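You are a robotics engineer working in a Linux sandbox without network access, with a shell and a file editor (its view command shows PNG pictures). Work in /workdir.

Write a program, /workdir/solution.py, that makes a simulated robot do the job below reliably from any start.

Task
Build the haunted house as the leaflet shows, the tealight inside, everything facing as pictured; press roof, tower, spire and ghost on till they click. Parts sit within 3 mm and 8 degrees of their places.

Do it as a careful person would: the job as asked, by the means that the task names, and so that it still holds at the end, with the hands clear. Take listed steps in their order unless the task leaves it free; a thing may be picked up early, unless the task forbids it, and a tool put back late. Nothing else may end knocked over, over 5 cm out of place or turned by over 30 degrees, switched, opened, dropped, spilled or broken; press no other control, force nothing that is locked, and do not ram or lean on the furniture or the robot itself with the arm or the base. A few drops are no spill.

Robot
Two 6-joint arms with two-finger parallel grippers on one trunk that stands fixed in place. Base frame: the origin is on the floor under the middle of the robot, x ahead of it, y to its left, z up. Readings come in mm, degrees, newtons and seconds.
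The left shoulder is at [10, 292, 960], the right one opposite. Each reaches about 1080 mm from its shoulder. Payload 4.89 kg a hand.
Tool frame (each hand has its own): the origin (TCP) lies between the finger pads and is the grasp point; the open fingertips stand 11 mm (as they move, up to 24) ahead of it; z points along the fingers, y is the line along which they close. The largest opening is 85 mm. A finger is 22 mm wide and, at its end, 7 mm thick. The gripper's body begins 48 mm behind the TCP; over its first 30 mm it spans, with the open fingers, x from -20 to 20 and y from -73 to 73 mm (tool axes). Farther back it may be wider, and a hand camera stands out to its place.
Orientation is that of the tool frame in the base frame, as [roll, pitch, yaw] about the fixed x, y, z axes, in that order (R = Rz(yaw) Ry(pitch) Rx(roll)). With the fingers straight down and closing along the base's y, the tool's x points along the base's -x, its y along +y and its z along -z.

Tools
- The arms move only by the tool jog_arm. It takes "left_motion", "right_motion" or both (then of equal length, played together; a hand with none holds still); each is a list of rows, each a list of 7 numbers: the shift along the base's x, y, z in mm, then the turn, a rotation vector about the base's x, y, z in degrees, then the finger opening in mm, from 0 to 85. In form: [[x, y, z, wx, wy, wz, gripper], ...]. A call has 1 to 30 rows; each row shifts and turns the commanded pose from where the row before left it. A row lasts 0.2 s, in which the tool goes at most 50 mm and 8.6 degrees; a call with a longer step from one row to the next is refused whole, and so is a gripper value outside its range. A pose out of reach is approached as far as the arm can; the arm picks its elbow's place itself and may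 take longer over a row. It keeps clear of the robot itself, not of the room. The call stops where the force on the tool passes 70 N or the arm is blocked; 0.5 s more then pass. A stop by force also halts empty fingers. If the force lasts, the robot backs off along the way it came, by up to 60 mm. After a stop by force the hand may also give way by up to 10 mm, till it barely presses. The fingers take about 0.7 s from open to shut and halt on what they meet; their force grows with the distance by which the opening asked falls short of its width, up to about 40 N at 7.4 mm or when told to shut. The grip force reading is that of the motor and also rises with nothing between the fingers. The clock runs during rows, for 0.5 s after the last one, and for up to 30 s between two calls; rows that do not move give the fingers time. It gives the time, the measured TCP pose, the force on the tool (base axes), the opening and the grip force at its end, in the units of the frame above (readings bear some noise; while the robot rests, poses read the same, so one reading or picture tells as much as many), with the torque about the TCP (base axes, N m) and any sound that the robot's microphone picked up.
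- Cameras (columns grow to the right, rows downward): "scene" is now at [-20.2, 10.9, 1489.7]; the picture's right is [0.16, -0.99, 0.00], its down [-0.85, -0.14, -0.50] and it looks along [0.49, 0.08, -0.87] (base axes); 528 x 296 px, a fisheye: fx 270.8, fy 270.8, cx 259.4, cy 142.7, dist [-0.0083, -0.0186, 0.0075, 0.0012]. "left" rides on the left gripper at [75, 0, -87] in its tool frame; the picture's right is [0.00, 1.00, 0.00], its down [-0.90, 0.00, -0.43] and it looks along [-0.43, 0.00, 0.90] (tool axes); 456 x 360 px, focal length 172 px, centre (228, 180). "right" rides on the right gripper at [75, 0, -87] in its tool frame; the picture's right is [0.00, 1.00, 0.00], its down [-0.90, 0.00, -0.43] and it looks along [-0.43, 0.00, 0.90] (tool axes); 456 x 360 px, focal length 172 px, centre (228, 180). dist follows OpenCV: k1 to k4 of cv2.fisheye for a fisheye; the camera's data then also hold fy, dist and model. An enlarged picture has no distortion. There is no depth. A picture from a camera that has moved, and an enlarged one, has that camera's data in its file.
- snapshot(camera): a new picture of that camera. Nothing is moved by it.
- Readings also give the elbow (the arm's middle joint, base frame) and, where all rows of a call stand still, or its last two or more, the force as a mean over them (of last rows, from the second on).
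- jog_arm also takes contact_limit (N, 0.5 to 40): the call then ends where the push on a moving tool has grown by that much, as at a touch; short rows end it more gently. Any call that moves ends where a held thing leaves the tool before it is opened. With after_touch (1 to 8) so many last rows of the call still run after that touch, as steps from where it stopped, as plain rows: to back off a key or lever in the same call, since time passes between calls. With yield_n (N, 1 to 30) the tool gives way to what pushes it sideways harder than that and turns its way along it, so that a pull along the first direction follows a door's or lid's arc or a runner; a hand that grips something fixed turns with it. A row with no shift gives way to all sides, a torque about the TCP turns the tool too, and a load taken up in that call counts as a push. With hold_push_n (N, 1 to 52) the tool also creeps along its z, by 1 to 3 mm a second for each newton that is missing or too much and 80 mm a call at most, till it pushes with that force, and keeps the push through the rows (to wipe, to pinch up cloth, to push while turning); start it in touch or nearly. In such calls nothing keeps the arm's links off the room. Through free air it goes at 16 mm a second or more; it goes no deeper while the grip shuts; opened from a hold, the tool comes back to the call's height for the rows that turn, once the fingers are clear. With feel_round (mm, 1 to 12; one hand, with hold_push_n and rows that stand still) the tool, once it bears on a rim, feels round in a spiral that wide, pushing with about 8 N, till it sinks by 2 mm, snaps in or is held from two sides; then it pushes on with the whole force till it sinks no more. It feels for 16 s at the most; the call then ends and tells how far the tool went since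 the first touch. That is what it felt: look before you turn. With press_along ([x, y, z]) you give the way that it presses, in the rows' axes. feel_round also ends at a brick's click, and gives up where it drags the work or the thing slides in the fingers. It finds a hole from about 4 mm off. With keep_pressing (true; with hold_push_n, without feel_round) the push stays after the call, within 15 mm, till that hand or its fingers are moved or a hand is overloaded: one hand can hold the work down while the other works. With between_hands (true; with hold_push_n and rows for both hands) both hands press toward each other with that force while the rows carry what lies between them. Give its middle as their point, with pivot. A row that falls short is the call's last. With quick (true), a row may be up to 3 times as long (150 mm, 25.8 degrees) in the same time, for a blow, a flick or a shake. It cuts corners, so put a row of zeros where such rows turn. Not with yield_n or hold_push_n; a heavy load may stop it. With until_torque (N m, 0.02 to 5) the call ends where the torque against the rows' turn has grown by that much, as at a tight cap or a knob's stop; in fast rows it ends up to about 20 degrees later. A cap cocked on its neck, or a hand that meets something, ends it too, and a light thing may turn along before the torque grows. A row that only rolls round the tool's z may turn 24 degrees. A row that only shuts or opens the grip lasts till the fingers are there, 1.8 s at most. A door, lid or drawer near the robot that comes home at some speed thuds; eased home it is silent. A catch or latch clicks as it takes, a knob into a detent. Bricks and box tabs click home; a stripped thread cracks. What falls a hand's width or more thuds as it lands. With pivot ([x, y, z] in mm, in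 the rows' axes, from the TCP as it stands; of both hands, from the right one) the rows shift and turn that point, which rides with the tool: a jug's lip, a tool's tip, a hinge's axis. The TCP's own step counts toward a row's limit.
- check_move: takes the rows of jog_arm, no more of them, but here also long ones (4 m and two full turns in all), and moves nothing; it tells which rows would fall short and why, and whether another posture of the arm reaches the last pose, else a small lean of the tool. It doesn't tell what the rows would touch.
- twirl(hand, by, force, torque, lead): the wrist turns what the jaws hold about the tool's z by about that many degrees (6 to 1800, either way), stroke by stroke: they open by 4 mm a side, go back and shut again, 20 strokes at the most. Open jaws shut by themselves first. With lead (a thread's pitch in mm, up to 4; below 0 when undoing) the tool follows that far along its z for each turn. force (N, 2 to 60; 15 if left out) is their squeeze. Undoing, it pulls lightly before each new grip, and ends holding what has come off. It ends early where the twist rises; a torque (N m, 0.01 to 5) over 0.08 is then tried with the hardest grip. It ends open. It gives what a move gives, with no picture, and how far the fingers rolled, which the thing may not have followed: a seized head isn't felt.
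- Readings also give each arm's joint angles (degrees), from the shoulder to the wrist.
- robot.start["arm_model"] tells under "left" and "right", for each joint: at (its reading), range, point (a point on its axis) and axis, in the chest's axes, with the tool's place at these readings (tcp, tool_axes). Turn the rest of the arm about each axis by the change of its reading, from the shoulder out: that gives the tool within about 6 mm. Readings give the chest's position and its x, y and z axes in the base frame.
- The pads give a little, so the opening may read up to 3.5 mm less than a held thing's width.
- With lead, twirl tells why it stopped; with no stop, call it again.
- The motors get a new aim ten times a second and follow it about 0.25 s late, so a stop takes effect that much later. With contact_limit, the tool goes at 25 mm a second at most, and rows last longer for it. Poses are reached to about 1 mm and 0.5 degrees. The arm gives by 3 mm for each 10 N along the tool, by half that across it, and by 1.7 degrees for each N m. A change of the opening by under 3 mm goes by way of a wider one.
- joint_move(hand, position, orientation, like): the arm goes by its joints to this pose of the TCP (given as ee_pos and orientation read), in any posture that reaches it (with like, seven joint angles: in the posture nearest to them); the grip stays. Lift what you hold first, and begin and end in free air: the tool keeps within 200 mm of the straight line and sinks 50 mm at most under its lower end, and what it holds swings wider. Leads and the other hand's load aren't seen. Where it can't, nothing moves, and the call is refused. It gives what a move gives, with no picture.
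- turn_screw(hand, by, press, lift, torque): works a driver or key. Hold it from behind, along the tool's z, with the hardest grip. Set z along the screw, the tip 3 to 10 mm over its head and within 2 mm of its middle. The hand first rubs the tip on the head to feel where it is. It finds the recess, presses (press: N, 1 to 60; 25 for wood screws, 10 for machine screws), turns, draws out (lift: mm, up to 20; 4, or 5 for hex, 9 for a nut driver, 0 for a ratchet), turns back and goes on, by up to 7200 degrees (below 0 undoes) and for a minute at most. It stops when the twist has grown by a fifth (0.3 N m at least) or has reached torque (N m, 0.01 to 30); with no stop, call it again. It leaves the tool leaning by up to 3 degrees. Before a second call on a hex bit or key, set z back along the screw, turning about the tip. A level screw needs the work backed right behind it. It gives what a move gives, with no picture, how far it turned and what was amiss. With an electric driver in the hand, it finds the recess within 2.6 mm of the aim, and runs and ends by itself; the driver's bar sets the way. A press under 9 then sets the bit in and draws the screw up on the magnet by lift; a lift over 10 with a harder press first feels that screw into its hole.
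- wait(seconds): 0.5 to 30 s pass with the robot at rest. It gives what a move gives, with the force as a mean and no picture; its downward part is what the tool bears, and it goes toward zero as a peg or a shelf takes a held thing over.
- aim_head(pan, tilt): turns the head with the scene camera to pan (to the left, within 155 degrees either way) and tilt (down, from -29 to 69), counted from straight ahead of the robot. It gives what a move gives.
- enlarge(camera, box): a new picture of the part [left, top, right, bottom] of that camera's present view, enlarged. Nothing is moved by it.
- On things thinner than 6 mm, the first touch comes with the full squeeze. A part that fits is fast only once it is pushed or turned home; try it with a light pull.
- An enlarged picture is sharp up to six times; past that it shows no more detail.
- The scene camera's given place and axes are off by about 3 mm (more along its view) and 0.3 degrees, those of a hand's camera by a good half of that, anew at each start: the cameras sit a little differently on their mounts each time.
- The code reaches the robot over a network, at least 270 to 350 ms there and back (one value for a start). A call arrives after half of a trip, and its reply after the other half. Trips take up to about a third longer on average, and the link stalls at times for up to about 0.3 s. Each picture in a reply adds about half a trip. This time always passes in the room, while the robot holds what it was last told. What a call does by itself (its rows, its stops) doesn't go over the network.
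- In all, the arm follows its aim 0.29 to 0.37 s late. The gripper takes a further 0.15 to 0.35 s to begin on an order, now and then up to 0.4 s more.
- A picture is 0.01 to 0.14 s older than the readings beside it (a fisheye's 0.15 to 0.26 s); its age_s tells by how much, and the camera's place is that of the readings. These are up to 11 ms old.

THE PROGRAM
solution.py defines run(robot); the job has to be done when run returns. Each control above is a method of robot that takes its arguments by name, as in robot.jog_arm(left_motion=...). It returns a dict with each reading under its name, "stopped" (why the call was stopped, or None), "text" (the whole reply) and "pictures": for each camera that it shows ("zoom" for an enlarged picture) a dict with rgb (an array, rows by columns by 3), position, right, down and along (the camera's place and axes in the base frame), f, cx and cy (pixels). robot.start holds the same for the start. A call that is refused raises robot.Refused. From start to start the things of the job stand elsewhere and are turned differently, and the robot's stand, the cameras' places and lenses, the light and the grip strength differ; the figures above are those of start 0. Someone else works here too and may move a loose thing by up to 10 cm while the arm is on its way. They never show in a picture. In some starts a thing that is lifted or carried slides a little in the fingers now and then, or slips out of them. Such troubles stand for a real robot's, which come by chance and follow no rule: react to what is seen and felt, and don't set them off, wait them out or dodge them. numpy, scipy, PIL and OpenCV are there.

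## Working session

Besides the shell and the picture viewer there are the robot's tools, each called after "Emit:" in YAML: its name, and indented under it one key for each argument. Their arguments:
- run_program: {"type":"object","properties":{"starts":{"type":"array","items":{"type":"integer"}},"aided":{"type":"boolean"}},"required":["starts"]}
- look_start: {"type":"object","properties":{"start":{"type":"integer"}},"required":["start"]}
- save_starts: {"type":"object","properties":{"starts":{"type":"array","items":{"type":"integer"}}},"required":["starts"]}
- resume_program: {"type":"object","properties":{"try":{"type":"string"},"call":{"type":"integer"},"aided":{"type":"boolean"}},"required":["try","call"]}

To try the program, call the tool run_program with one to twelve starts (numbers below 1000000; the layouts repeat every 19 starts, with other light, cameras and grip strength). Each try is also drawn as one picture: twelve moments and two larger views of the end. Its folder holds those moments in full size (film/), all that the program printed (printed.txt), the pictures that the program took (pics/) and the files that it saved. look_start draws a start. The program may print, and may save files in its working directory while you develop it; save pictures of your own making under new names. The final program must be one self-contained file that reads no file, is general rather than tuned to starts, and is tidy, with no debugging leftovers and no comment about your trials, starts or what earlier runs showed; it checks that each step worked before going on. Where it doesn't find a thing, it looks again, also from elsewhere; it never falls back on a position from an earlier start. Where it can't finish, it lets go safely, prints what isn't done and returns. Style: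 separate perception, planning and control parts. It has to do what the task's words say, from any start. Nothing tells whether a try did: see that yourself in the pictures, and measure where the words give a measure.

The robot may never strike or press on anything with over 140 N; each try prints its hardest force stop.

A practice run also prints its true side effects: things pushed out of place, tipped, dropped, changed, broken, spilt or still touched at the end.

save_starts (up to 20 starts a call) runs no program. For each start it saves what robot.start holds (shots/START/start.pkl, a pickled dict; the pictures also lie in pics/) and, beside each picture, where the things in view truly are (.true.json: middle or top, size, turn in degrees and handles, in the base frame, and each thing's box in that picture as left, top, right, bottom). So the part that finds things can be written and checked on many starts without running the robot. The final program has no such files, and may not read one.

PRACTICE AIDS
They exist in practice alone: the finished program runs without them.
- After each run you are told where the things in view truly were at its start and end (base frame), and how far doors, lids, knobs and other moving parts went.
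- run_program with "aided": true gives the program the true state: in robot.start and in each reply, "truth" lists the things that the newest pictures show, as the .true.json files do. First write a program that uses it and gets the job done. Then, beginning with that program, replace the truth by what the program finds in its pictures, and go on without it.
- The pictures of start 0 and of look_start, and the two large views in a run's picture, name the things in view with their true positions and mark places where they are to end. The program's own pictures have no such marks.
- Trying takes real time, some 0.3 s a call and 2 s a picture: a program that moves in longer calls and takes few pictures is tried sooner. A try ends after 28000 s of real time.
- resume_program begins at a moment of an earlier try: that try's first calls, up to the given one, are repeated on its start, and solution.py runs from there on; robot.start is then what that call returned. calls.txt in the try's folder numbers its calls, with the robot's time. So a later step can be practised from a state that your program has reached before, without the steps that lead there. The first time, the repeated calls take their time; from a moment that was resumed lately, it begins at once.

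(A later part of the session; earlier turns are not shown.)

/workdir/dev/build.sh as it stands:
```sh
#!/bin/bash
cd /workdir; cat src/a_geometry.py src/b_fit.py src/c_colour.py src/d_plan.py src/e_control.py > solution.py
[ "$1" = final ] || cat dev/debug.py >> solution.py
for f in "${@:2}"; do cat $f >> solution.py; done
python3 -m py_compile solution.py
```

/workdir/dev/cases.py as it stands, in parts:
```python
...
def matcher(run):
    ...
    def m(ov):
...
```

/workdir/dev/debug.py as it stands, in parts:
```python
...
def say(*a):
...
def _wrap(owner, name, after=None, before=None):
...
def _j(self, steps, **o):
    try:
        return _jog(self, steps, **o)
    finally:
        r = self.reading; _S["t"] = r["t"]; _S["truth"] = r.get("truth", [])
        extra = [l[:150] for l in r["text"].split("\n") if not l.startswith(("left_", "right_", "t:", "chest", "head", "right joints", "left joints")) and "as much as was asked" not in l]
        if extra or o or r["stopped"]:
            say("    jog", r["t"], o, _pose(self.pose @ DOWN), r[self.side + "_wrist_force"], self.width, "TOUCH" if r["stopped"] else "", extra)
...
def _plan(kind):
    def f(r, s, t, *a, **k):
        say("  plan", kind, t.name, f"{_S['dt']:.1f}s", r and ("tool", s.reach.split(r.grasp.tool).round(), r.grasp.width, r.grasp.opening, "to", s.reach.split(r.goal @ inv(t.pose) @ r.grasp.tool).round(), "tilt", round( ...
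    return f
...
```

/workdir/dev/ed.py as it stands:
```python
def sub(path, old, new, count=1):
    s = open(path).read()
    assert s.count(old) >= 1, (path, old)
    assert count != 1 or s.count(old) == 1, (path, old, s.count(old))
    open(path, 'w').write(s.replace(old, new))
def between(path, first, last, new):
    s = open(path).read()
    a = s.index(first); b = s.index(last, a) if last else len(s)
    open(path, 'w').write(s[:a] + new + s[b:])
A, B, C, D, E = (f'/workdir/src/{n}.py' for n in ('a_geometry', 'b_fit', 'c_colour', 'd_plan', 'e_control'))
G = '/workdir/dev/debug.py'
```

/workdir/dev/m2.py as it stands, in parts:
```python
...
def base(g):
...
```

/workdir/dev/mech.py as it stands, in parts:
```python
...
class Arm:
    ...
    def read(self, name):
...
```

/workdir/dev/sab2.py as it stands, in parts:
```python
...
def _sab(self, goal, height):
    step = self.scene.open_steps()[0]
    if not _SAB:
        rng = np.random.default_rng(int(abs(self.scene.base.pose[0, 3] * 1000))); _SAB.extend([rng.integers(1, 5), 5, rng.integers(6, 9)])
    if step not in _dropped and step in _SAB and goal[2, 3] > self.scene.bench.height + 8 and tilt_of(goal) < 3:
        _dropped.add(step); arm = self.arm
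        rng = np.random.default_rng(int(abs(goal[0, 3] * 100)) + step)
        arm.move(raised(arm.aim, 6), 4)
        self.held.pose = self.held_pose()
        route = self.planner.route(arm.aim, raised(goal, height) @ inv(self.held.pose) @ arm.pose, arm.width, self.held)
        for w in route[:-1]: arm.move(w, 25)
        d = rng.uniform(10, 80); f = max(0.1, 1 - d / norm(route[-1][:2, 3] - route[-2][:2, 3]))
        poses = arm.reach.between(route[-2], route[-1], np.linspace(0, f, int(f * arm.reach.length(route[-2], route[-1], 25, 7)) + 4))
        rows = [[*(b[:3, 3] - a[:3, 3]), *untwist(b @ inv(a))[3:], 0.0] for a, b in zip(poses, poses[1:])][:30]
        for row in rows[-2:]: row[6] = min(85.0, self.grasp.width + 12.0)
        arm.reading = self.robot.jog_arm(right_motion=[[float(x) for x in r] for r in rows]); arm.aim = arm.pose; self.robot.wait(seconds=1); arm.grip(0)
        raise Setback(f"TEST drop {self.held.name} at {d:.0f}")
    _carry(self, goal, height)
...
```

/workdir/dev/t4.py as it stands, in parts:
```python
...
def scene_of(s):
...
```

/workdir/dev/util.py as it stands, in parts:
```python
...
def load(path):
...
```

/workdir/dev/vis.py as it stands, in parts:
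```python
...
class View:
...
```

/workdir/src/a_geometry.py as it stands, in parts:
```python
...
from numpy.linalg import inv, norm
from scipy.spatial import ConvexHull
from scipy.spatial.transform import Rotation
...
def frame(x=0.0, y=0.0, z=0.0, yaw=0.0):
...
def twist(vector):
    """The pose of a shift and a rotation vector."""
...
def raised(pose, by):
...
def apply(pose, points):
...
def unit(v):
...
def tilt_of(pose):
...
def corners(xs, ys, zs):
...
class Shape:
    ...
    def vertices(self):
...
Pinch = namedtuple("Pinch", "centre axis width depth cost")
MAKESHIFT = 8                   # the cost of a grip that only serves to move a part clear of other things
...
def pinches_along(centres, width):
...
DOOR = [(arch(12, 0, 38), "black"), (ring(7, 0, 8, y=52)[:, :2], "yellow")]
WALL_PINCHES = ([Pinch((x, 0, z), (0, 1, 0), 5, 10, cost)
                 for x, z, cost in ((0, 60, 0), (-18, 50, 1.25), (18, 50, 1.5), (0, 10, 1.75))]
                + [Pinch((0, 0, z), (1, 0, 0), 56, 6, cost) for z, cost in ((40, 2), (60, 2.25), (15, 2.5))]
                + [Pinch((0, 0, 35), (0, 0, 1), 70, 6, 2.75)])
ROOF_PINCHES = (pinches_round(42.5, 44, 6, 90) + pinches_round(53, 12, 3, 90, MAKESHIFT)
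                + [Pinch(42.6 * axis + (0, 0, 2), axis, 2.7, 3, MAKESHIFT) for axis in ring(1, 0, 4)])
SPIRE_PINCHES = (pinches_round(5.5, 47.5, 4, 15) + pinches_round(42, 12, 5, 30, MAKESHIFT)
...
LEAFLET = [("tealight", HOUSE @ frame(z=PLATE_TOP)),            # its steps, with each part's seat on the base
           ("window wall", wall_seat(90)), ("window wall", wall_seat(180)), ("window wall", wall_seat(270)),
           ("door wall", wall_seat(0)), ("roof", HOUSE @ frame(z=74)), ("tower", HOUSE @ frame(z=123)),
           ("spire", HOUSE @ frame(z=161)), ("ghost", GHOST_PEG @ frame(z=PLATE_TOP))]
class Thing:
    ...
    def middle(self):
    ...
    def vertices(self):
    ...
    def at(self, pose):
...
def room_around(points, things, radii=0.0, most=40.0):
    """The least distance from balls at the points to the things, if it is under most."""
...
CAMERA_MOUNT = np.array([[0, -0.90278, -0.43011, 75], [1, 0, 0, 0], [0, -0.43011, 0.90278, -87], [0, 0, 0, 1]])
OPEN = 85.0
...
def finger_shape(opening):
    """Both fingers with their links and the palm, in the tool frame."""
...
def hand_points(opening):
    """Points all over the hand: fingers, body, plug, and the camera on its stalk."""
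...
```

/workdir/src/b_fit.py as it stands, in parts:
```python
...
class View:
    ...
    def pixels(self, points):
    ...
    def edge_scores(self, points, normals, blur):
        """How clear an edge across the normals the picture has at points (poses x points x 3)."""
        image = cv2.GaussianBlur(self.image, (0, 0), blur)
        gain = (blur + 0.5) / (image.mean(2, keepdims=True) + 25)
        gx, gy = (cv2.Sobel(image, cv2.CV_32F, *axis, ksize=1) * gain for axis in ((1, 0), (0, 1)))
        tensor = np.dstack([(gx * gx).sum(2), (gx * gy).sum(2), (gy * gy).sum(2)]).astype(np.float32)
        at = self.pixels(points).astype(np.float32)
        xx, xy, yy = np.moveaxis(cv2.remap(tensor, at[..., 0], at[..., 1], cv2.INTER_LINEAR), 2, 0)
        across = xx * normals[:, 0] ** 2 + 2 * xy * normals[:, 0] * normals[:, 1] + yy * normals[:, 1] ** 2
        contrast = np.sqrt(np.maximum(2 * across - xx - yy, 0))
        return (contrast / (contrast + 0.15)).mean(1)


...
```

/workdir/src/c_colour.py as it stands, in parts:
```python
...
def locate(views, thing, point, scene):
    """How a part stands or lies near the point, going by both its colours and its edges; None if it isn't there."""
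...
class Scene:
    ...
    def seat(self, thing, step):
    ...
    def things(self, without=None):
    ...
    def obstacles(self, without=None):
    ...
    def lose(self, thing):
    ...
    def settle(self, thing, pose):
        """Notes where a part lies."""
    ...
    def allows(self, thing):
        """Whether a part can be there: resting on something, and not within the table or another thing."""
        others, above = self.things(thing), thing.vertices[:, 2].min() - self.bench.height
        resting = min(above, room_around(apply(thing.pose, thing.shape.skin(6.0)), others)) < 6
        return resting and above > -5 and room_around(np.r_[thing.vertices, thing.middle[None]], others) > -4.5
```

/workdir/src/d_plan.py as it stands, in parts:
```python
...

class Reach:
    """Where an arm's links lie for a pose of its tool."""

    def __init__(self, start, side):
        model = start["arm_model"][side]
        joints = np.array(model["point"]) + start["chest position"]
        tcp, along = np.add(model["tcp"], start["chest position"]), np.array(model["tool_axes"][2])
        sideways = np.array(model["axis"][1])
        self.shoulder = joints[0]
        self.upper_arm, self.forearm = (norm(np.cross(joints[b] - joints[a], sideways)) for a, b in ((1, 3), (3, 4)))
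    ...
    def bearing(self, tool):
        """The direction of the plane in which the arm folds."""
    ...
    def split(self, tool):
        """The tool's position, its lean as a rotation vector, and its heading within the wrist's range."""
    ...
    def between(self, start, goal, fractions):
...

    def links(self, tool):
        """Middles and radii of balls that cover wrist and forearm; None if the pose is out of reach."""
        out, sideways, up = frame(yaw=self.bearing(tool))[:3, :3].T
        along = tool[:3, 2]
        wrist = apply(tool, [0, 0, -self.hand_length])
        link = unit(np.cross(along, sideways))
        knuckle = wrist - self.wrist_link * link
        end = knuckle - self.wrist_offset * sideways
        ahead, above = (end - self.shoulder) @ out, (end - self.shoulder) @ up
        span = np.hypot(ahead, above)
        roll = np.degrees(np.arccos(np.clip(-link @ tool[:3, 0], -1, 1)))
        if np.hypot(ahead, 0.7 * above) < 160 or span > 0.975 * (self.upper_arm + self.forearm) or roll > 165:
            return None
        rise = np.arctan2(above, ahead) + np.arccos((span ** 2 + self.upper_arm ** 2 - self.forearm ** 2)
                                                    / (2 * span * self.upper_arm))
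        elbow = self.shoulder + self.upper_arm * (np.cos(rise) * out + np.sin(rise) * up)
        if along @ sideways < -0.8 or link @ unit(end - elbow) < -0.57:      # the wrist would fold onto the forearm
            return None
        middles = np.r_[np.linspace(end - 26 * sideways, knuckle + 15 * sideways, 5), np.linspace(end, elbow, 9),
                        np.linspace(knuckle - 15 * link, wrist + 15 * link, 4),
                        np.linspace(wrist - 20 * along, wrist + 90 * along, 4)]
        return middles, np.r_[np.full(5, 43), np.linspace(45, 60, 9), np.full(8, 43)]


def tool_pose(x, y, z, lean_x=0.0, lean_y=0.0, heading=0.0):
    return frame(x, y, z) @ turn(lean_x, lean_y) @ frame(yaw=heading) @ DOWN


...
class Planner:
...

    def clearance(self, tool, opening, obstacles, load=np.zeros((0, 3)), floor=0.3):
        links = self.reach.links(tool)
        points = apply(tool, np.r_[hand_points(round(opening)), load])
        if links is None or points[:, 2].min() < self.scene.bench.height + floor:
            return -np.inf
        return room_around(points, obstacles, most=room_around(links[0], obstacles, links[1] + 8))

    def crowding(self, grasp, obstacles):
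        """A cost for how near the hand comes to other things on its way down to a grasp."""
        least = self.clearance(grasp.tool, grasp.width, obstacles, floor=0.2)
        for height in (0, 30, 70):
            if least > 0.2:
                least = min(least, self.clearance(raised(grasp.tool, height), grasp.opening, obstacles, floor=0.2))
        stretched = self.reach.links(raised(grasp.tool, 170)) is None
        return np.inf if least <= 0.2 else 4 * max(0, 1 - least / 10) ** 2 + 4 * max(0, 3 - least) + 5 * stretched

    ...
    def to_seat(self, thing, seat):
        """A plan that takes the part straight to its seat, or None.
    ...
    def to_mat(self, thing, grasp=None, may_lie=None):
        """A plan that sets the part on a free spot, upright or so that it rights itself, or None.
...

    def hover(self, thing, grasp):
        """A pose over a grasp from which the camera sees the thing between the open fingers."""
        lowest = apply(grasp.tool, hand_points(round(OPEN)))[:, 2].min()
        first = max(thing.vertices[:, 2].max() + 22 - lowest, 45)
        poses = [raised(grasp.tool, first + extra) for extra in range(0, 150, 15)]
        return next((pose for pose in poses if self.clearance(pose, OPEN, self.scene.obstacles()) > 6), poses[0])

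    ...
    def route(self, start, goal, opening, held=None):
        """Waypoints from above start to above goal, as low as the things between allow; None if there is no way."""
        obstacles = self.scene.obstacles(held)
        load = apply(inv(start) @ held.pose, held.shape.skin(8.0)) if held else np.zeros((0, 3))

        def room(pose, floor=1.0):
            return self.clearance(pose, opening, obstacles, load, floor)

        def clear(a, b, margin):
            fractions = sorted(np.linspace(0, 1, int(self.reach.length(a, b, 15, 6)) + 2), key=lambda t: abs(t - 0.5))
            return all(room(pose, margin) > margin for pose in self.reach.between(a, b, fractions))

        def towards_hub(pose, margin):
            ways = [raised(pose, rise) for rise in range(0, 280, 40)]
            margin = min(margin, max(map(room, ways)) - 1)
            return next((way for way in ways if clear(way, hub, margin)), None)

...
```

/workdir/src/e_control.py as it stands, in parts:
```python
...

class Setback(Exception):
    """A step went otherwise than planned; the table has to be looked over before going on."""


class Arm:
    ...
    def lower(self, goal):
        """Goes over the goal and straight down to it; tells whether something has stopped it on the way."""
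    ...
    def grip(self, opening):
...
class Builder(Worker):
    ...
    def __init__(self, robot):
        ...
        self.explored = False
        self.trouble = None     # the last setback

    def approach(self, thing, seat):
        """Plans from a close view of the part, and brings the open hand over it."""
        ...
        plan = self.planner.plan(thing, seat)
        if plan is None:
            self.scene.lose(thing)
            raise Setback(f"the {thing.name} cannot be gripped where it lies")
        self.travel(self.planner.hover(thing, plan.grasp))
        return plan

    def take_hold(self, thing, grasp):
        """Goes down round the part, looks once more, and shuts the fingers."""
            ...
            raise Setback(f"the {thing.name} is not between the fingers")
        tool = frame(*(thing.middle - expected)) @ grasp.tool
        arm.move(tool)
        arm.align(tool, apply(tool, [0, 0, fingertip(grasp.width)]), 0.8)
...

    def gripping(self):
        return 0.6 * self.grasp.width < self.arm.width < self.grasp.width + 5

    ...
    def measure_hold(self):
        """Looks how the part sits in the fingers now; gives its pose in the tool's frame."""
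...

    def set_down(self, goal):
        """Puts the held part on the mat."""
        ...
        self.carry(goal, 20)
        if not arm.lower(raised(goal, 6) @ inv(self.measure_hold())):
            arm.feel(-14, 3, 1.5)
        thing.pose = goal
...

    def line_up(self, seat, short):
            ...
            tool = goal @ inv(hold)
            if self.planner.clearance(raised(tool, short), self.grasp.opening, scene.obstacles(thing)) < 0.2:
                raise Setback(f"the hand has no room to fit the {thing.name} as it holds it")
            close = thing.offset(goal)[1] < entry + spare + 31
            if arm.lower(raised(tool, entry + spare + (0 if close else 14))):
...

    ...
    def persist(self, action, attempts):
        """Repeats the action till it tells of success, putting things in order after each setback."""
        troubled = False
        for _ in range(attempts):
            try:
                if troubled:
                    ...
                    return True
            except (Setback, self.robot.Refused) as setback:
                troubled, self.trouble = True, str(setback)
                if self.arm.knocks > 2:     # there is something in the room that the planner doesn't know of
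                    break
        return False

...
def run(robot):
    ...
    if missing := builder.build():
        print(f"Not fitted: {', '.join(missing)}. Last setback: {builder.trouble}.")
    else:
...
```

View /workdir/pics/m.png

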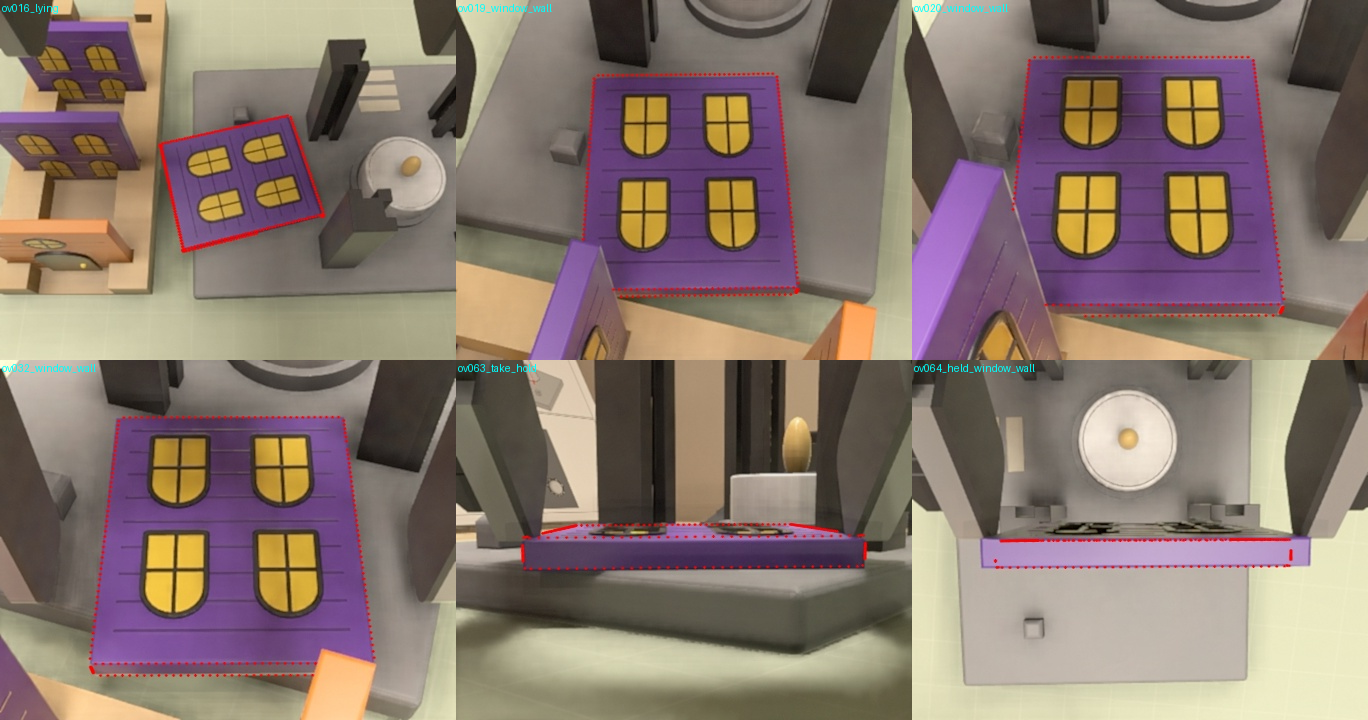

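```bash
cd /workdir && awk '/TEST drop ghost/{f=1} f' runs/031_start14/log.txt | grep -v "standing\|resync" | cut -c1-220 | head -24; tail -5 runs/031_start14/calls.txt; for s in 1 3; do echo == $s; awk '/TEST drop/{f=1} f' runs/031_start$s/log.txt | grep  "locate\|plan" | cut -c1-220 | head -5; done; echo == 11; awk '/TEST drop roof/{f=1} f' runs/031_start11/log.txt | grep  "locate\|plan mat\|SETB\|jog" | cut -c1-220 | head -14
```

```text
!!! SETBACK 854.2 TEST drop ghost at 11
  release clicked False [([595.0, -244.0, 762.0], 124.0, 97)]
== review 862.2 ['ghost']
  rest ghost [602.7 -237.3 740.3 yaw 40.9 tilt 0.0] share 0.39 moved [-1.22, 1.04, -0.0] 9.88 ov099 [([595.0, -244.0, 762.0], 124.0, 97)]
  locate ghost 4.3s ('[609.8 -230.7 763.8 yaw -45.0 tilt 96.0]', [594.9, -244.3, 761.7], ['ov100', 'ov101', 'ov102']) [([595.0, -244.0, 762.0], 124.0, 97)]
  examined ghost [599.26, -243.79, 755.32] [609.8 -230.7 763.8 yaw -45.0 tilt 96.0]
===== ghost 904.5
  plan mat ghost 1.9s ('tool', array([ 585., -249.,  778.,   19.,  -34.,   45.]), 25, 42, 'to', array([ 536., -376.,  769.,  -58.,    8.,   82.]), 'tilt', 0, 'z', 740)
  rest ghost [608.8 -230.9 763.8 yaw -44.5 tilt 96.0] share 0.82 moved [-0.85, -0.34, -0.0] 0.51 ov103 [([595.0, -244.0, 762.0], 124.0, 97)]
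  plan mat ghost 1.6s ('tool', array([ 584., -250.,  778.,   19.,  -34.,   45.]), 25, 42, 'to', array([ 536., -376.,  769.,  -58.,    7.,   83.]), 'tilt', 0, 'z', 740)
    jog 932.2 {'contact_limit': 5} [583.0 -251.2 780.4 yaw 49.3 tilt 39.4] [-0.1, 0.2, -0.4] 42.3  []
  rest ghost [609.4 -230.8 763.8 yaw -45.1 tilt 96.0] share 0.79 moved [0.4, 0.26, 0.0] -0.62 ov104 [([595.0, -244.0, 762.0], 124.0, 97)]
    aligned [-0.47, 0.15, -0.22] [0.08, -0.11, -0.07]
  fit take_hold [610.0 -231.2 763.8 yaw -44.6 tilt 96.0] share 0.46 change [0.64, 0.25, -0.27, -0.22, 0.5, -0.06] ov105
  route 0.1s [[585.0, -248.0, 804.0], [536.0, -376.0, 804.0]]
  held ghost share 0.96 slid [-0.39, -0.7, 0.07, -0.61, -0.79, -5.04] ov106 [534.14, -394.4, 795.2] [([534.0, -395.0, 794.0], -142.0, 5)]
    jog 957.2 {'contact_limit': 5} [535.2 -378.1 775.8 yaw 74.0 tilt 58.7] [0.4, -0.8, 0.3] 23.0  []
    jog 959.6 {'contact_limit': 3} [534.7 -377.7 770.8 yaw 74.0 tilt 58.8] [-0.2, 0.3, 0.9] 23.0 TOUCH []
  release clicked False [([532.0, -396.0, 761.0], -144.0, 1)]
===== ghost 967.2
  route 1.1s None
!!! SETBACK 967.2 there is no clear way
== review 967.2 []
  route 1.2s None
442 962.5 s jog_arm
443 965.4 s jog_arm
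444 967.2 s jog_arm
445 983.5 s snapshot
446 984.1 s snapshot
== 1
  locate window wall 5.5s ('[795.2 -154.1 748.5 yaw 89.2 tilt 88.9]', [760.2, -153.5, 749.2], ['ov026', 'ov027', 'ov028']) [([762.0, -153.0, 749.0], -91.0, 88)]
  plan seat window wall 0.3s None
  plan seat window wall 0.5s ('tool', array([546., -40., 769.,  -9., -45.,   3.]), 56, 73, 'to', array([ 713., -218.,  852.,   -9.,  -43.,  168.]), 'tilt', 0, 'z', 785)
  plan seat window wall 0.3s ('tool', array([551., -55., 769.,  11., -38.,  33.]), 56, 73, 'to', array([ 712., -218.,  849.,  -11.,  -50.,  168.]), 'tilt', 0, 'z', 785)
  plan seat window wall 0.4s ('tool', array([559., -69., 769.,  35., -30.,  63.]), 56, 73, 'to', array([ 713., -218.,  852.,   -9.,  -43.,  168.]), 'tilt', 0, 'z', 785)
== 3
  locate window wall 4.5s ('[545.3 -265.6 780.0 yaw 56.1 tilt 98.6]', [571.3, -288.5, 774.7], ['ov033', 'ov034', 'ov035']) [([571.0, -288.0, 776.0], -123.0, 99)]
  plan seat window wall 1.1s None
  plan seat window wall 0.6s None
  plan seat window wall 0.8s None
  plan seat window wall 0.6s None
== 11
!!! SETBACK 857.1 TEST drop roof at 42
  locate roof 7.0s ('[696.3 -303.9 798.3 yaw -87.6 tilt 139.7]', [693.2, -286.1, 776.9], ['ov095', 'ov096', 'ov097']) [([694.0, -309.0, 801.0], -178.0, 56)]
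  plan mat roof 0.9s None
  plan mat roof 0.6s ('tool', array([ 526., -153.,  766.,  -65.,   -5.,  100.]), 44, 61, 'to', array([ 527., -194.,  798.,   54.,  -14.,   76.]), 'tilt', 0, 'z', 740)
  plan mat roof 0.7s ('tool', array([ 512., -160.,  773.,  -38.,  -24.,  129.]), 44, 61, 'to', array([ 535., -184.,  821.,   12.,  -34.,   13.]), 'tilt', 40, 'z', 771)
  plan mat roof 0.8s ('tool', array([ 505., -173.,  777.,  -16.,  -26.,  -22.]), 44, 61, 'to', array([ 529., -182.,  820.,  -15.,   49.,   13.]), 'tilt', 40, 'z', 771)
  plan mat roof 0.4s ('tool', array([ 503., -187.,  777.,   -1.,  -30.,    8.]), 44, 61, 'to', array([ 529., -182.,  820.,  -15.,   49.,   13.]), 'tilt', 40, 'z', 771)
  plan mat roof 0.5s ('tool', array([ 508., -200.,  777.,   15.,  -27.,   38.]), 44, 61, 'to', array([ 529., -183.,  820.,  -38.,   35.,   43.]), 'tilt', 40, 'z', 771)
  plan mat roof 1.0s ('tool', array([ 518., -212.,  770.,   49.,  -25., -110.]), 44, 61, 'to', array([ 538., -184.,  822.,   10.,  -25.,   13.]), 'tilt', 40, 'z', 771)
  plan mat roof 0.8s ('tool', array([ 533., -212.,  775.,   38.,    0.,  -81.]), 44, 61, 'to', array([ 532., -186.,  821.,   -9.,  -42.,  -17.]), 'tilt', 40, 'z', 771)
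  plan mat roof 0.9s ('tool', array([ 547., -207.,  775.,   33.,   20.,  -51.]), 44, 61, 'to', array([ 532., -186.,  821.,   -9.,  -42.,  -17.]), 'tilt', 40, 'z', 771)
  plan mat roof 9.1s ('tool', array([ 656., -312.,  824.,  -10.,    3.,  -84.]), 2.7, 19.7, 'to', array([ 570., -219.,  811.,   -6.,    8.,    7.]), 'tilt', 121, 'z', 787)
  plan mat roof 0.9s None
  plan mat roof 0.7s ('tool', array([ 528., -153.,  766.,  -65.,    0.,   95.]), 44, 61, 'to', array([ 526., -194.,  798.,   53.,  -18.,   71.]), 'tilt', 0, 'z', 740)
```

```bash
cd /workdir/dev && export OMP_NUM_THREADS=1 OPENBLAS_NUM_THREADS=1; cat > t28.py <<'EOF'
from t4 import *
sc,pl=scene_of(14)
for i in range(8):
    sc.seat(max((t for t in sc.loose if t.name==LEAFLET[i][0]),key=lambda t:t.middle[0]),i)
sc.loose[0].pose=frame(534,-395,740)
def why(tool):
    R=pl.reach
    out, sideways, up = frame(yaw=R.bearing(tool))[:3, :3].T
    along = tool[:3, 2]; wrist = apply(tool, [0, 0, -R.hand_length]); link = unit(np.cross(along, sideways)); knuckle = wrist - R.wrist_link * link
    end = knuckle - R.wrist_offset * sideways; ahead, above = (end - R.shoulder) @ out, (end - R.shoulder) @ up; span=np.hypot(ahead,above)
    rise = np.arctan2(above, ahead) + np.arccos((span ** 2 + R.upper_arm ** 2 - R.forearm ** 2) / (2 * span * R.upper_arm))
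    elbow = R.shoulder + R.upper_arm * (np.cos(rise) * out + np.sin(rise) * up)
    return np.round([np.hypot(ahead,.7*above),np.degrees(np.arccos(-link@tool[:3,0])),along@sideways,link@unit(end-elbow)],3)
for z in (771,804,841,900,1000):
    T=tool_pose(535,-377,z,-58.3,7,83); print(z,why(T),pl.clearance(T,OPEN,sc.obstacles()), pl.route(T,tool_pose(600,-250,1050),OPEN) is not None)
T=tool_pose(535,-377,841,-58.3,7,83)
for p in pl.reach.between(T,tool_pose(670,-210,1030),np.linspace(0,1,8)): print(why(p))
EOF
python3 t28.py; cd ..; python3 dev/mont.py 3 180 1.0 runs/031_start1/ov02[678]*.jpg runs/031_start3/ov03[345]*.jpg runs/031_start11/ov09[567]*.jpg
```

```text
771 [454.012  55.731  -0.806   0.838] -inf False
804 [454.047  55.731  -0.806   0.875] -inf False
841 [455.481  55.731  -0.806   0.913] -inf False
900 [460.781  55.731  -0.806   0.962] -inf False
1000 [477.85   55.731  -0.806   1.   ] -inf False
[455.481  55.731  -0.806   0.913]
[471.08   49.172  -0.726   0.915]
[488.072  41.355  -0.632   0.924]
[505.633  32.689  -0.525   0.935]
[ 5.23271e+02  2.34080e+01 -4.06000e-01  9.47000e-01]
[ 5.40686e+02  1.36480e+01 -2.77000e-01  9.58000e-01]
[ 5.57695e+02  3.49500e+00 -1.41000e-01  9.68000e-01]
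[574.199   7.008  -0.      0.975]
```

View /workdir/pics/m.png

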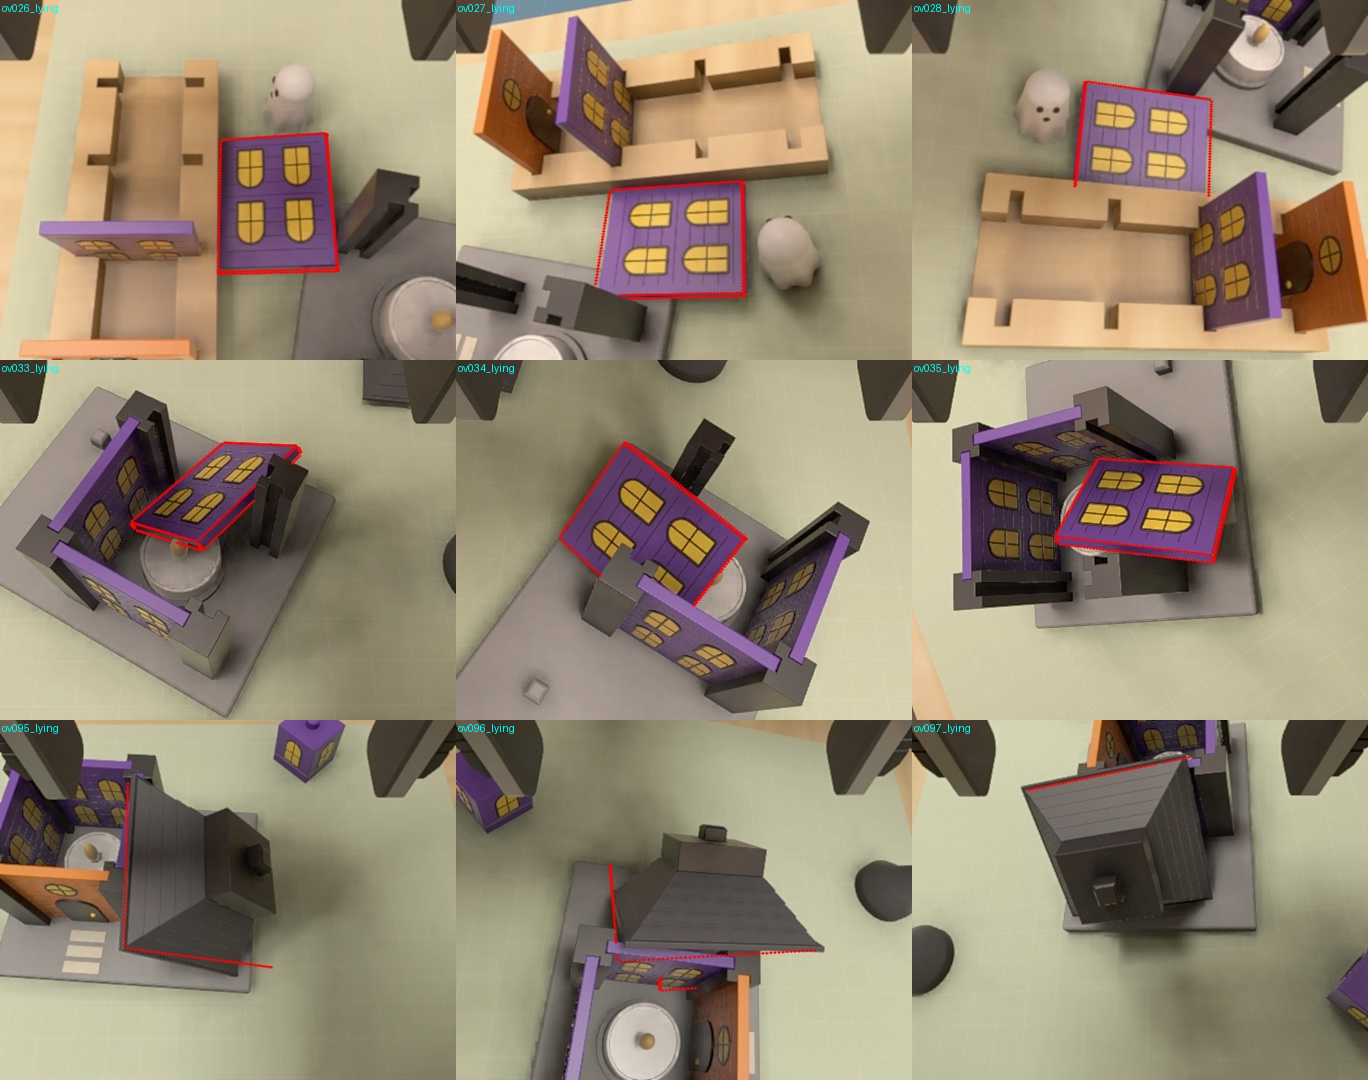

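```bash
cd /workdir && export OMP_NUM_THREADS=1 OPENBLAS_NUM_THREADS=1; rm -rf old/src_031; cp -r src old/src_031; python3 - <<'EOF'
exec(open('/workdir/dev/ed.py').read())
# remap size
sub(B,'''        at = self.pixels(points).astype(np.float32)
        xx, xy, yy = np.moveaxis(cv2.remap(tensor, at[..., 0], at[..., 1], cv2.INTER_LINEAR), 2, 0)
''','''        batches = np.array_split(self.pixels(points).astype(np.float32), 1 + len(points) // 30000)
        xx, xy, yy = np.moveaxis(np.concatenate([cv2.remap(tensor, at, None, cv2.INTER_LINEAR) for at in batches]), 2, 0)
''')
sub(B,'''        xx, xy, yy = np.moveaxis(np.concatenate([cv2.remap(tensor, at, None, cv2.INTER_LINEAR) for at in batches]), 2, 0)
''','''        samples = np.concatenate([cv2.remap(tensor, at[..., 0], at[..., 1], cv2.INTER_LINEAR) for at in batches])
        xx, xy, yy = np.moveaxis(samples, 2, 0)
''')
# allows
sub(C,'''        others, above = self.things(thing), thing.vertices[:, 2].min() - self.bench.height
        resting = min(above, room_around(apply(thing.pose, thing.shape.skin(6.0)), others)) < 6
        return resting and above > -5 and room_around(np.r_[thing.vertices, thing.middle[None]], others) > -4.5''',
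'''        above = thing.vertices[:, 2].min() - self.bench.height
        room = room_around(np.r_[apply(thing.pose, thing.shape.skin(4.0)), thing.middle[None]], self.things(thing))
        return -5 < min(above, room) < 6''')
# reach
between(D,'    def links(self, tool):','def tool_pose(','''    def links(self, tool):
        """Middles and radii of balls that cover wrist and forearm, and the arm's strain: over 1 is out of reach."""
        out, sideways, up = frame(yaw=self.bearing(tool))[:3, :3].T
        along = tool[:3, 2]
        wrist = apply(tool, [0, 0, -self.hand_length])
        link = unit(np.cross(along, sideways))
        knuckle = wrist - self.wrist_link * link
        end = knuckle - self.wrist_offset * sideways
        ahead, above = (end - self.shoulder) @ out, (end - self.shoulder) @ up
        span = np.hypot(ahead, above)
        cosine = (span ** 2 + self.upper_arm ** 2 - self.forearm ** 2) / (2 * span * self.upper_arm)
        rise = np.arctan2(above, ahead) + np.arccos(np.clip(cosine, -1, 1))
        elbow = self.shoulder + self.upper_arm * (np.cos(rise) * out + np.sin(rise) * up)
        cramped, stretched = 160 / np.hypot(ahead, 0.7 * above), (span / (0.975 * (self.upper_arm + self.forearm))) ** 4
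        rolled = np.degrees(np.arccos(np.clip(-link @ tool[:3, 0], -1, 1))) / 165
        folded = max(-along @ sideways / 0.8, -link @ unit(end - elbow) / 0.57)     # the wrist onto the forearm
        middles = np.r_[np.linspace(end - 26 * sideways, knuckle + 15 * sideways, 5), np.linspace(end, elbow, 9),
                        np.linspace(knuckle - 15 * link, wrist + 15 * link, 4),
                        np.linspace(wrist - 20 * along, wrist + 90 * along, 4)]
        radii = np.r_[np.full(5, 43), np.linspace(45, 60, 9), np.full(8, 43)]
        return Links(middles, radii, max(cramped, stretched, rolled, folded))


''')
sub(D,'''class Reach:
''','''Links = namedtuple("Links", "middles radii strain")


class Reach:
''')
between(D,'    def clearance(self','    def crowding(','''    def clearance(self, tool, opening, obstacles, load=np.zeros((0, 3)), floor=0.3, strain=1.0):
        links = self.reach.links(tool)
        points = apply(tool, np.r_[hand_points(round(opening)), load])
        if links.strain > strain or points[:, 2].min() < self.scene.bench.height + floor:
            return -np.inf
        return room_around(points, obstacles, most=room_around(links.middles, obstacles, links.radii + 8))

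''')
sub(D,'self.reach.links(raised(grasp.tool, 170)) is None','self.reach.links(raised(grasp.tool, 170)).strain > 1')
sub(D,'''        obstacles = self.scene.obstacles(held)
''','''        obstacles, strain = self.scene.obstacles(held), max(1, self.reach.links(start).strain + 0.02)
''')
sub(D,'self.clearance(pose, opening, obstacles, load, floor)','self.clearance(pose, opening, obstacles, load, floor, strain)')
sub(D,'''    def hover(self, thing, grasp):''','''    def hindrance(self, thing):
        """A loose part close to the thing that can be stood elsewhere to make room for the hand, or None."""
        skin = apply(thing.pose, thing.shape.skin(8.0))
        others = [part for part in self.scene.loose if part is not thing and part.kind.rights]
        return next((part for part in others if room_around(skin, [part]) < 35 and self.to_mat(part)), None)

    def hover(self, thing, grasp):''')
# pinches
between(A,'WALL_PINCHES = ','ROOF_PINCHES','''WALL_PINCHES = ([Pinch((x, 0, z), (0, 1, 0), 5, 10, cost)
                 for x, z, cost in ((0, 60, 0), (-18, 50, 1.25), (18, 50, 1.5), (0, 10, 1.75))]
                + [Pinch((0, 0, z), (1, 0, 0), 56, 6, cost) for z, cost in ((40, 2), (60, 2.25), (15, 2.5))]
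                + [Pinch((0, 0, 35), (0, 0, 1), 70, 6, 2.75)] + pinches_along([(-16, 0, 35), (16, 0, 35)], 70)
                + [Pinch(corner, (0, 1, 0), 5, 6, MAKESHIFT) for corner in corners((-21, 21), (0,), (7, 63))])
''')
# control
sub(E,'''        if plan is None:
            self.scene.lose(thing)
            raise Setback(f"the {thing.name} cannot be gripped where it lies")
''','''        if plan is None:
            self.make_room(thing)
            self.scene.lose(thing)
            raise Setback(f"the {thing.name} cannot be gripped where it lies")
''')
sub(E,'''    def take_hold(self, thing, grasp):''','''    def make_room(self, thing):
        if other := self.planner.hindrance(thing):
            plan = self.approach(other, None)
            self.take_hold(other, plan.grasp)
            self.set_down(plan.goal)

    def take_hold(self, thing, grasp):''')
sub(E,'''        tool = frame(*(thing.middle - expected)) @ grasp.tool
''','''        flat = np.ptp(thing.vertices[:, 2]) < 10        # then the fingertips have to brush its support
        tool = raised(frame(*(thing.middle - expected)) @ grasp.tool, -1.5 * flat)
''')
sub(E,'''        arm.grip(0)
''','''        arm.grip(max(0, grasp.width - SQUEEZE))
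''')
sub(E,'''        return 0.6 * self.grasp.width < self.arm.width < self.grasp.width + 5''',
'''        return max(0.6 * self.grasp.width, self.arm.opening + 1.5) < self.arm.width < self.grasp.width + 5''')
sub(E,'''class Setback(Exception):''','''SQUEEZE = 12                    # an opening this much under a part's width gives the full grip


class Setback(Exception):''')
sub(E,'''        if not arm.lower(raised(goal, 6) @ inv(self.measure_hold())):
''','''        tool = raised(goal, 6) @ inv(self.measure_hold())
        self.check_room(tool)
        if not arm.lower(tool):
''')
sub(E,'''            if self.planner.clearance(raised(tool, short), self.grasp.opening, scene.obstacles(thing)) < 0.2:
                raise Setback(f"the hand has no room to fit the {thing.name} as it holds it")
''','''            self.check_room(raised(tool, short))
''')
sub(E,'''    def set_down(self, goal):''','''    def check_room(self, tool):
        if self.planner.clearance(tool, self.grasp.opening, self.scene.obstacles(self.held), strain=1.04) < 0.2:
            raise Setback(f"the hand has no room to place the {self.held.name} as it holds it")

    def set_down(self, goal):''')
sub(E,'''        self.trouble = None     # the last setback
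''','''        self.setbacks = []
''')
sub(E,'''            except (Setback, self.robot.Refused) as setback:
                troubled, self.trouble = True, str(setback)
                if self.arm.knocks > 2:     # there is something in the room that the planner doesn't know of
                    break
''','''            except (Setback, self.robot.Refused, cv2.error, np.linalg.LinAlgError, QhullError) as setback:
                troubled = True
                self.setbacks.append(str(setback))
                if self.arm.knocks > 2 or self.setbacks[first:].count(str(setback)) > 5:
                    break
''')
sub(E,'''        troubled = False
        for _ in range(attempts):''','''        troubled, first = False, len(self.setbacks)
        for _ in range(attempts):''')
sub(E,'''        """Repeats the action till it tells of success, putting things in order after each setback."""''',
'''        """Repeats the action till it tells of success, putting things in order after each setback.

        It gives up if the arm keeps knocking into things, or if the same setback keeps coming back.
        """''')
sub(E,'''Last setback: {builder.trouble}.")''','''Last setbacks: {'; '.join(builder.setbacks[-2:])}.")''')
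sub(A,'from scipy.spatial import ConvexHull','from scipy.spatial import ConvexHull, QhullError')
EOF
awk 'length>120' src/*.py; grep -n "links(" src/*.py dev/debug.py; dev/build.sh dev; cd dev; python3 t28.py | head -5; cat > t29.py <<'EOF'
from t4 import *
from cases import matcher
def one(run,s,nseated,ovs,name,point,base):
    L=open(f'/workdir/runs/{run}/log.txt').read(); corr=twist(np.array(eval(re.search(r'calibrated (\[.*?\])',L).group(1))))
    sc,pl=scene_of(s); sc.base.pose=frame(*base[:2],740,base[2]); sc.bench.cast=np.array(eval(re.findall(r'  mat .* (\[.*?\])',L)[-1]))
    for i in range(nseated+1):
        th=max((t for t in sc.loose if t.name==LEAFLET[i][0]),key=lambda t:t.middle[0])
        if i<nseated: sc.seat(th,i)
    sc.lose(th); m=matcher(run); views=[]
    for ov in ovs:
        v=View(load(m(ov)),corr); v.occluders=sc.things()+[Thing('fingers',v.given@inv(CAMERA_MOUNT),finger_shape(85))]; views.append(v)
    p=locate(views,th,np.array(point),sc)
    if p is None: print(run,'not found'); return
    sc.settle(th,p); print(run,th.middle.round(),round(tilt_of(p)),'room',room_around(apply(p,th.shape.skin(4)),sc.things(th))); t0=time.time()
    q=pl.plan(th,LEAFLET[nseated][1]); print('  plan',q and (q.grasp.width,pl.reach.split(q.grasp.tool).round(),tilt_of(q.goal),q.final),round(time.time()-t0))
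    if not q and (o:=pl.hindrance(th)):
        o.pose=pl.to_mat(o).goal; q=pl.plan(th,LEAFLET[nseated][1]); print('  without',o.name,q and (q.grasp.width,pl.reach.split(q.grasp.tool).round(),tilt_of(q.goal),q.final))
one('031_start1',1,2,['ov026','ov027','ov028'],'window wall',(760,-153,755),(686,-237,-102))
one('031_start3',3,3,['ov033','ov034','ov035'],'window wall',(571,-288,755),(562,-255,61))
one('031_start11',11,5,['ov095','ov096','ov097'],'roof',(694,-315,755),eval(sys.argv[1]))
EOF
awk '/TEST drop roof/{exit} /rest base/{l=$0} END{print l}' ../runs/031_start11/log.txt | cut -c1-80;  python3 t29.py "$(awk '/TEST drop roof/{exit} /rest base/{gsub(/\[/,""); l="("$3","$4","$7")"} END{print l}' ../runs/031_start11/log.txt)"
```

```text
src/d_plan.py:49:    def links(self, tool):
src/d_plan.py:91:        links = self.reach.links(tool)
src/d_plan.py:103:        stretched = self.reach.links(raised(grasp.tool, 170)).strain > 1
src/d_plan.py:266:        obstacles, strain = self.scene.obstacles(held), max(1, self.reach.links(start).strain + 0.02)
771 [454.012  55.731  -0.806   0.838] -inf True
804 [454.047  55.731  -0.806   0.875] -inf True
841 [455.481  55.731  -0.806   0.913] -inf True
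900 [460.781  55.731  -0.806   0.962] -inf True
1000 [477.85   55.731  -0.806   1.   ] -inf True
  rest base [706.9 -252.7 739.7 yaw -93.8 tilt 0.0] share 0.94 moved [-0.11, -0.
031_start1 [ 760. -153.  749.] 89 room -0.13989196395664294
  plan (70, array([ 761., -138.,  760.,    0.,    1.,   89.]), np.float64(88.82579015164647), False) 4
031_start3 [ 571. -288.  775.] 99 room -1.506160773128098
  plan None 68
031_start11 [ 694. -309.  798.] 56 room -3.786655404654425
  plan (44, array([ 695., -327.,  825.,   20.,    1.,  -88.]), np.float64(2.9575586669421963e-06), False) 1
```

```bash
cd /workdir && export OMP_NUM_THREADS=1 OPENBLAS_NUM_THREADS=1; python3 - <<'EOF'
exec(open('/workdir/dev/ed.py').read())
between(D,'    def plan(self, thing, seat):','    def hindrance(','''    def plan(self, thing, seat):
        """A plan to the seat if one is given, else one that stands the part up, else one that prepares for either.

        Failing that, a part that is hemmed in is laid in the open anyhow.
        """
        def onward(part):
            return seat is not None and self.to_seat(part, seat) or part.kind.rights and self.to_mat(part)

        plan = onward(thing) or self.to_mat(thing, may_lie=lambda goal: onward(thing.at(goal)))
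        if plan is None and room_around(thing.vertices, self.scene.obstacles(thing)) < 15:
            return self.to_mat(thing, may_lie=lambda goal: True)
        return plan

''')
EOF
cd dev; sed -i "/^one('031_start1'/d; /^one('031_start11'/d" t29.py; python3 t29.py
```

```text
031_start3 [ 571. -288.  775.] 99 room -1.506160773128098
  plan (70, array([ 566., -300.,  799.,    6.,    6.,   49.]), np.float64(90.00000000000003), False) 74
```

```bash
cd /workdir; sed -i 's/"chest", "head", "right joints"/"stops so far", "chest", "head", "right joints"/' dev/debug.py; sed -i 's/        say("  plan", kind/        if _tb.extract_stack()[-4].name != "<lambda>": say("  plan", kind/' dev/debug.py; cat >> dev/debug.py <<'EOF'
_wrap(Builder, "take_hold", lambda r, s, t, g: say("  gripped", t.name, s.arm.width, s.arm.reading["right_finger_force"]))
EOF
dev/build.sh dev dev/sab2.py
```

```text
(no output)
```

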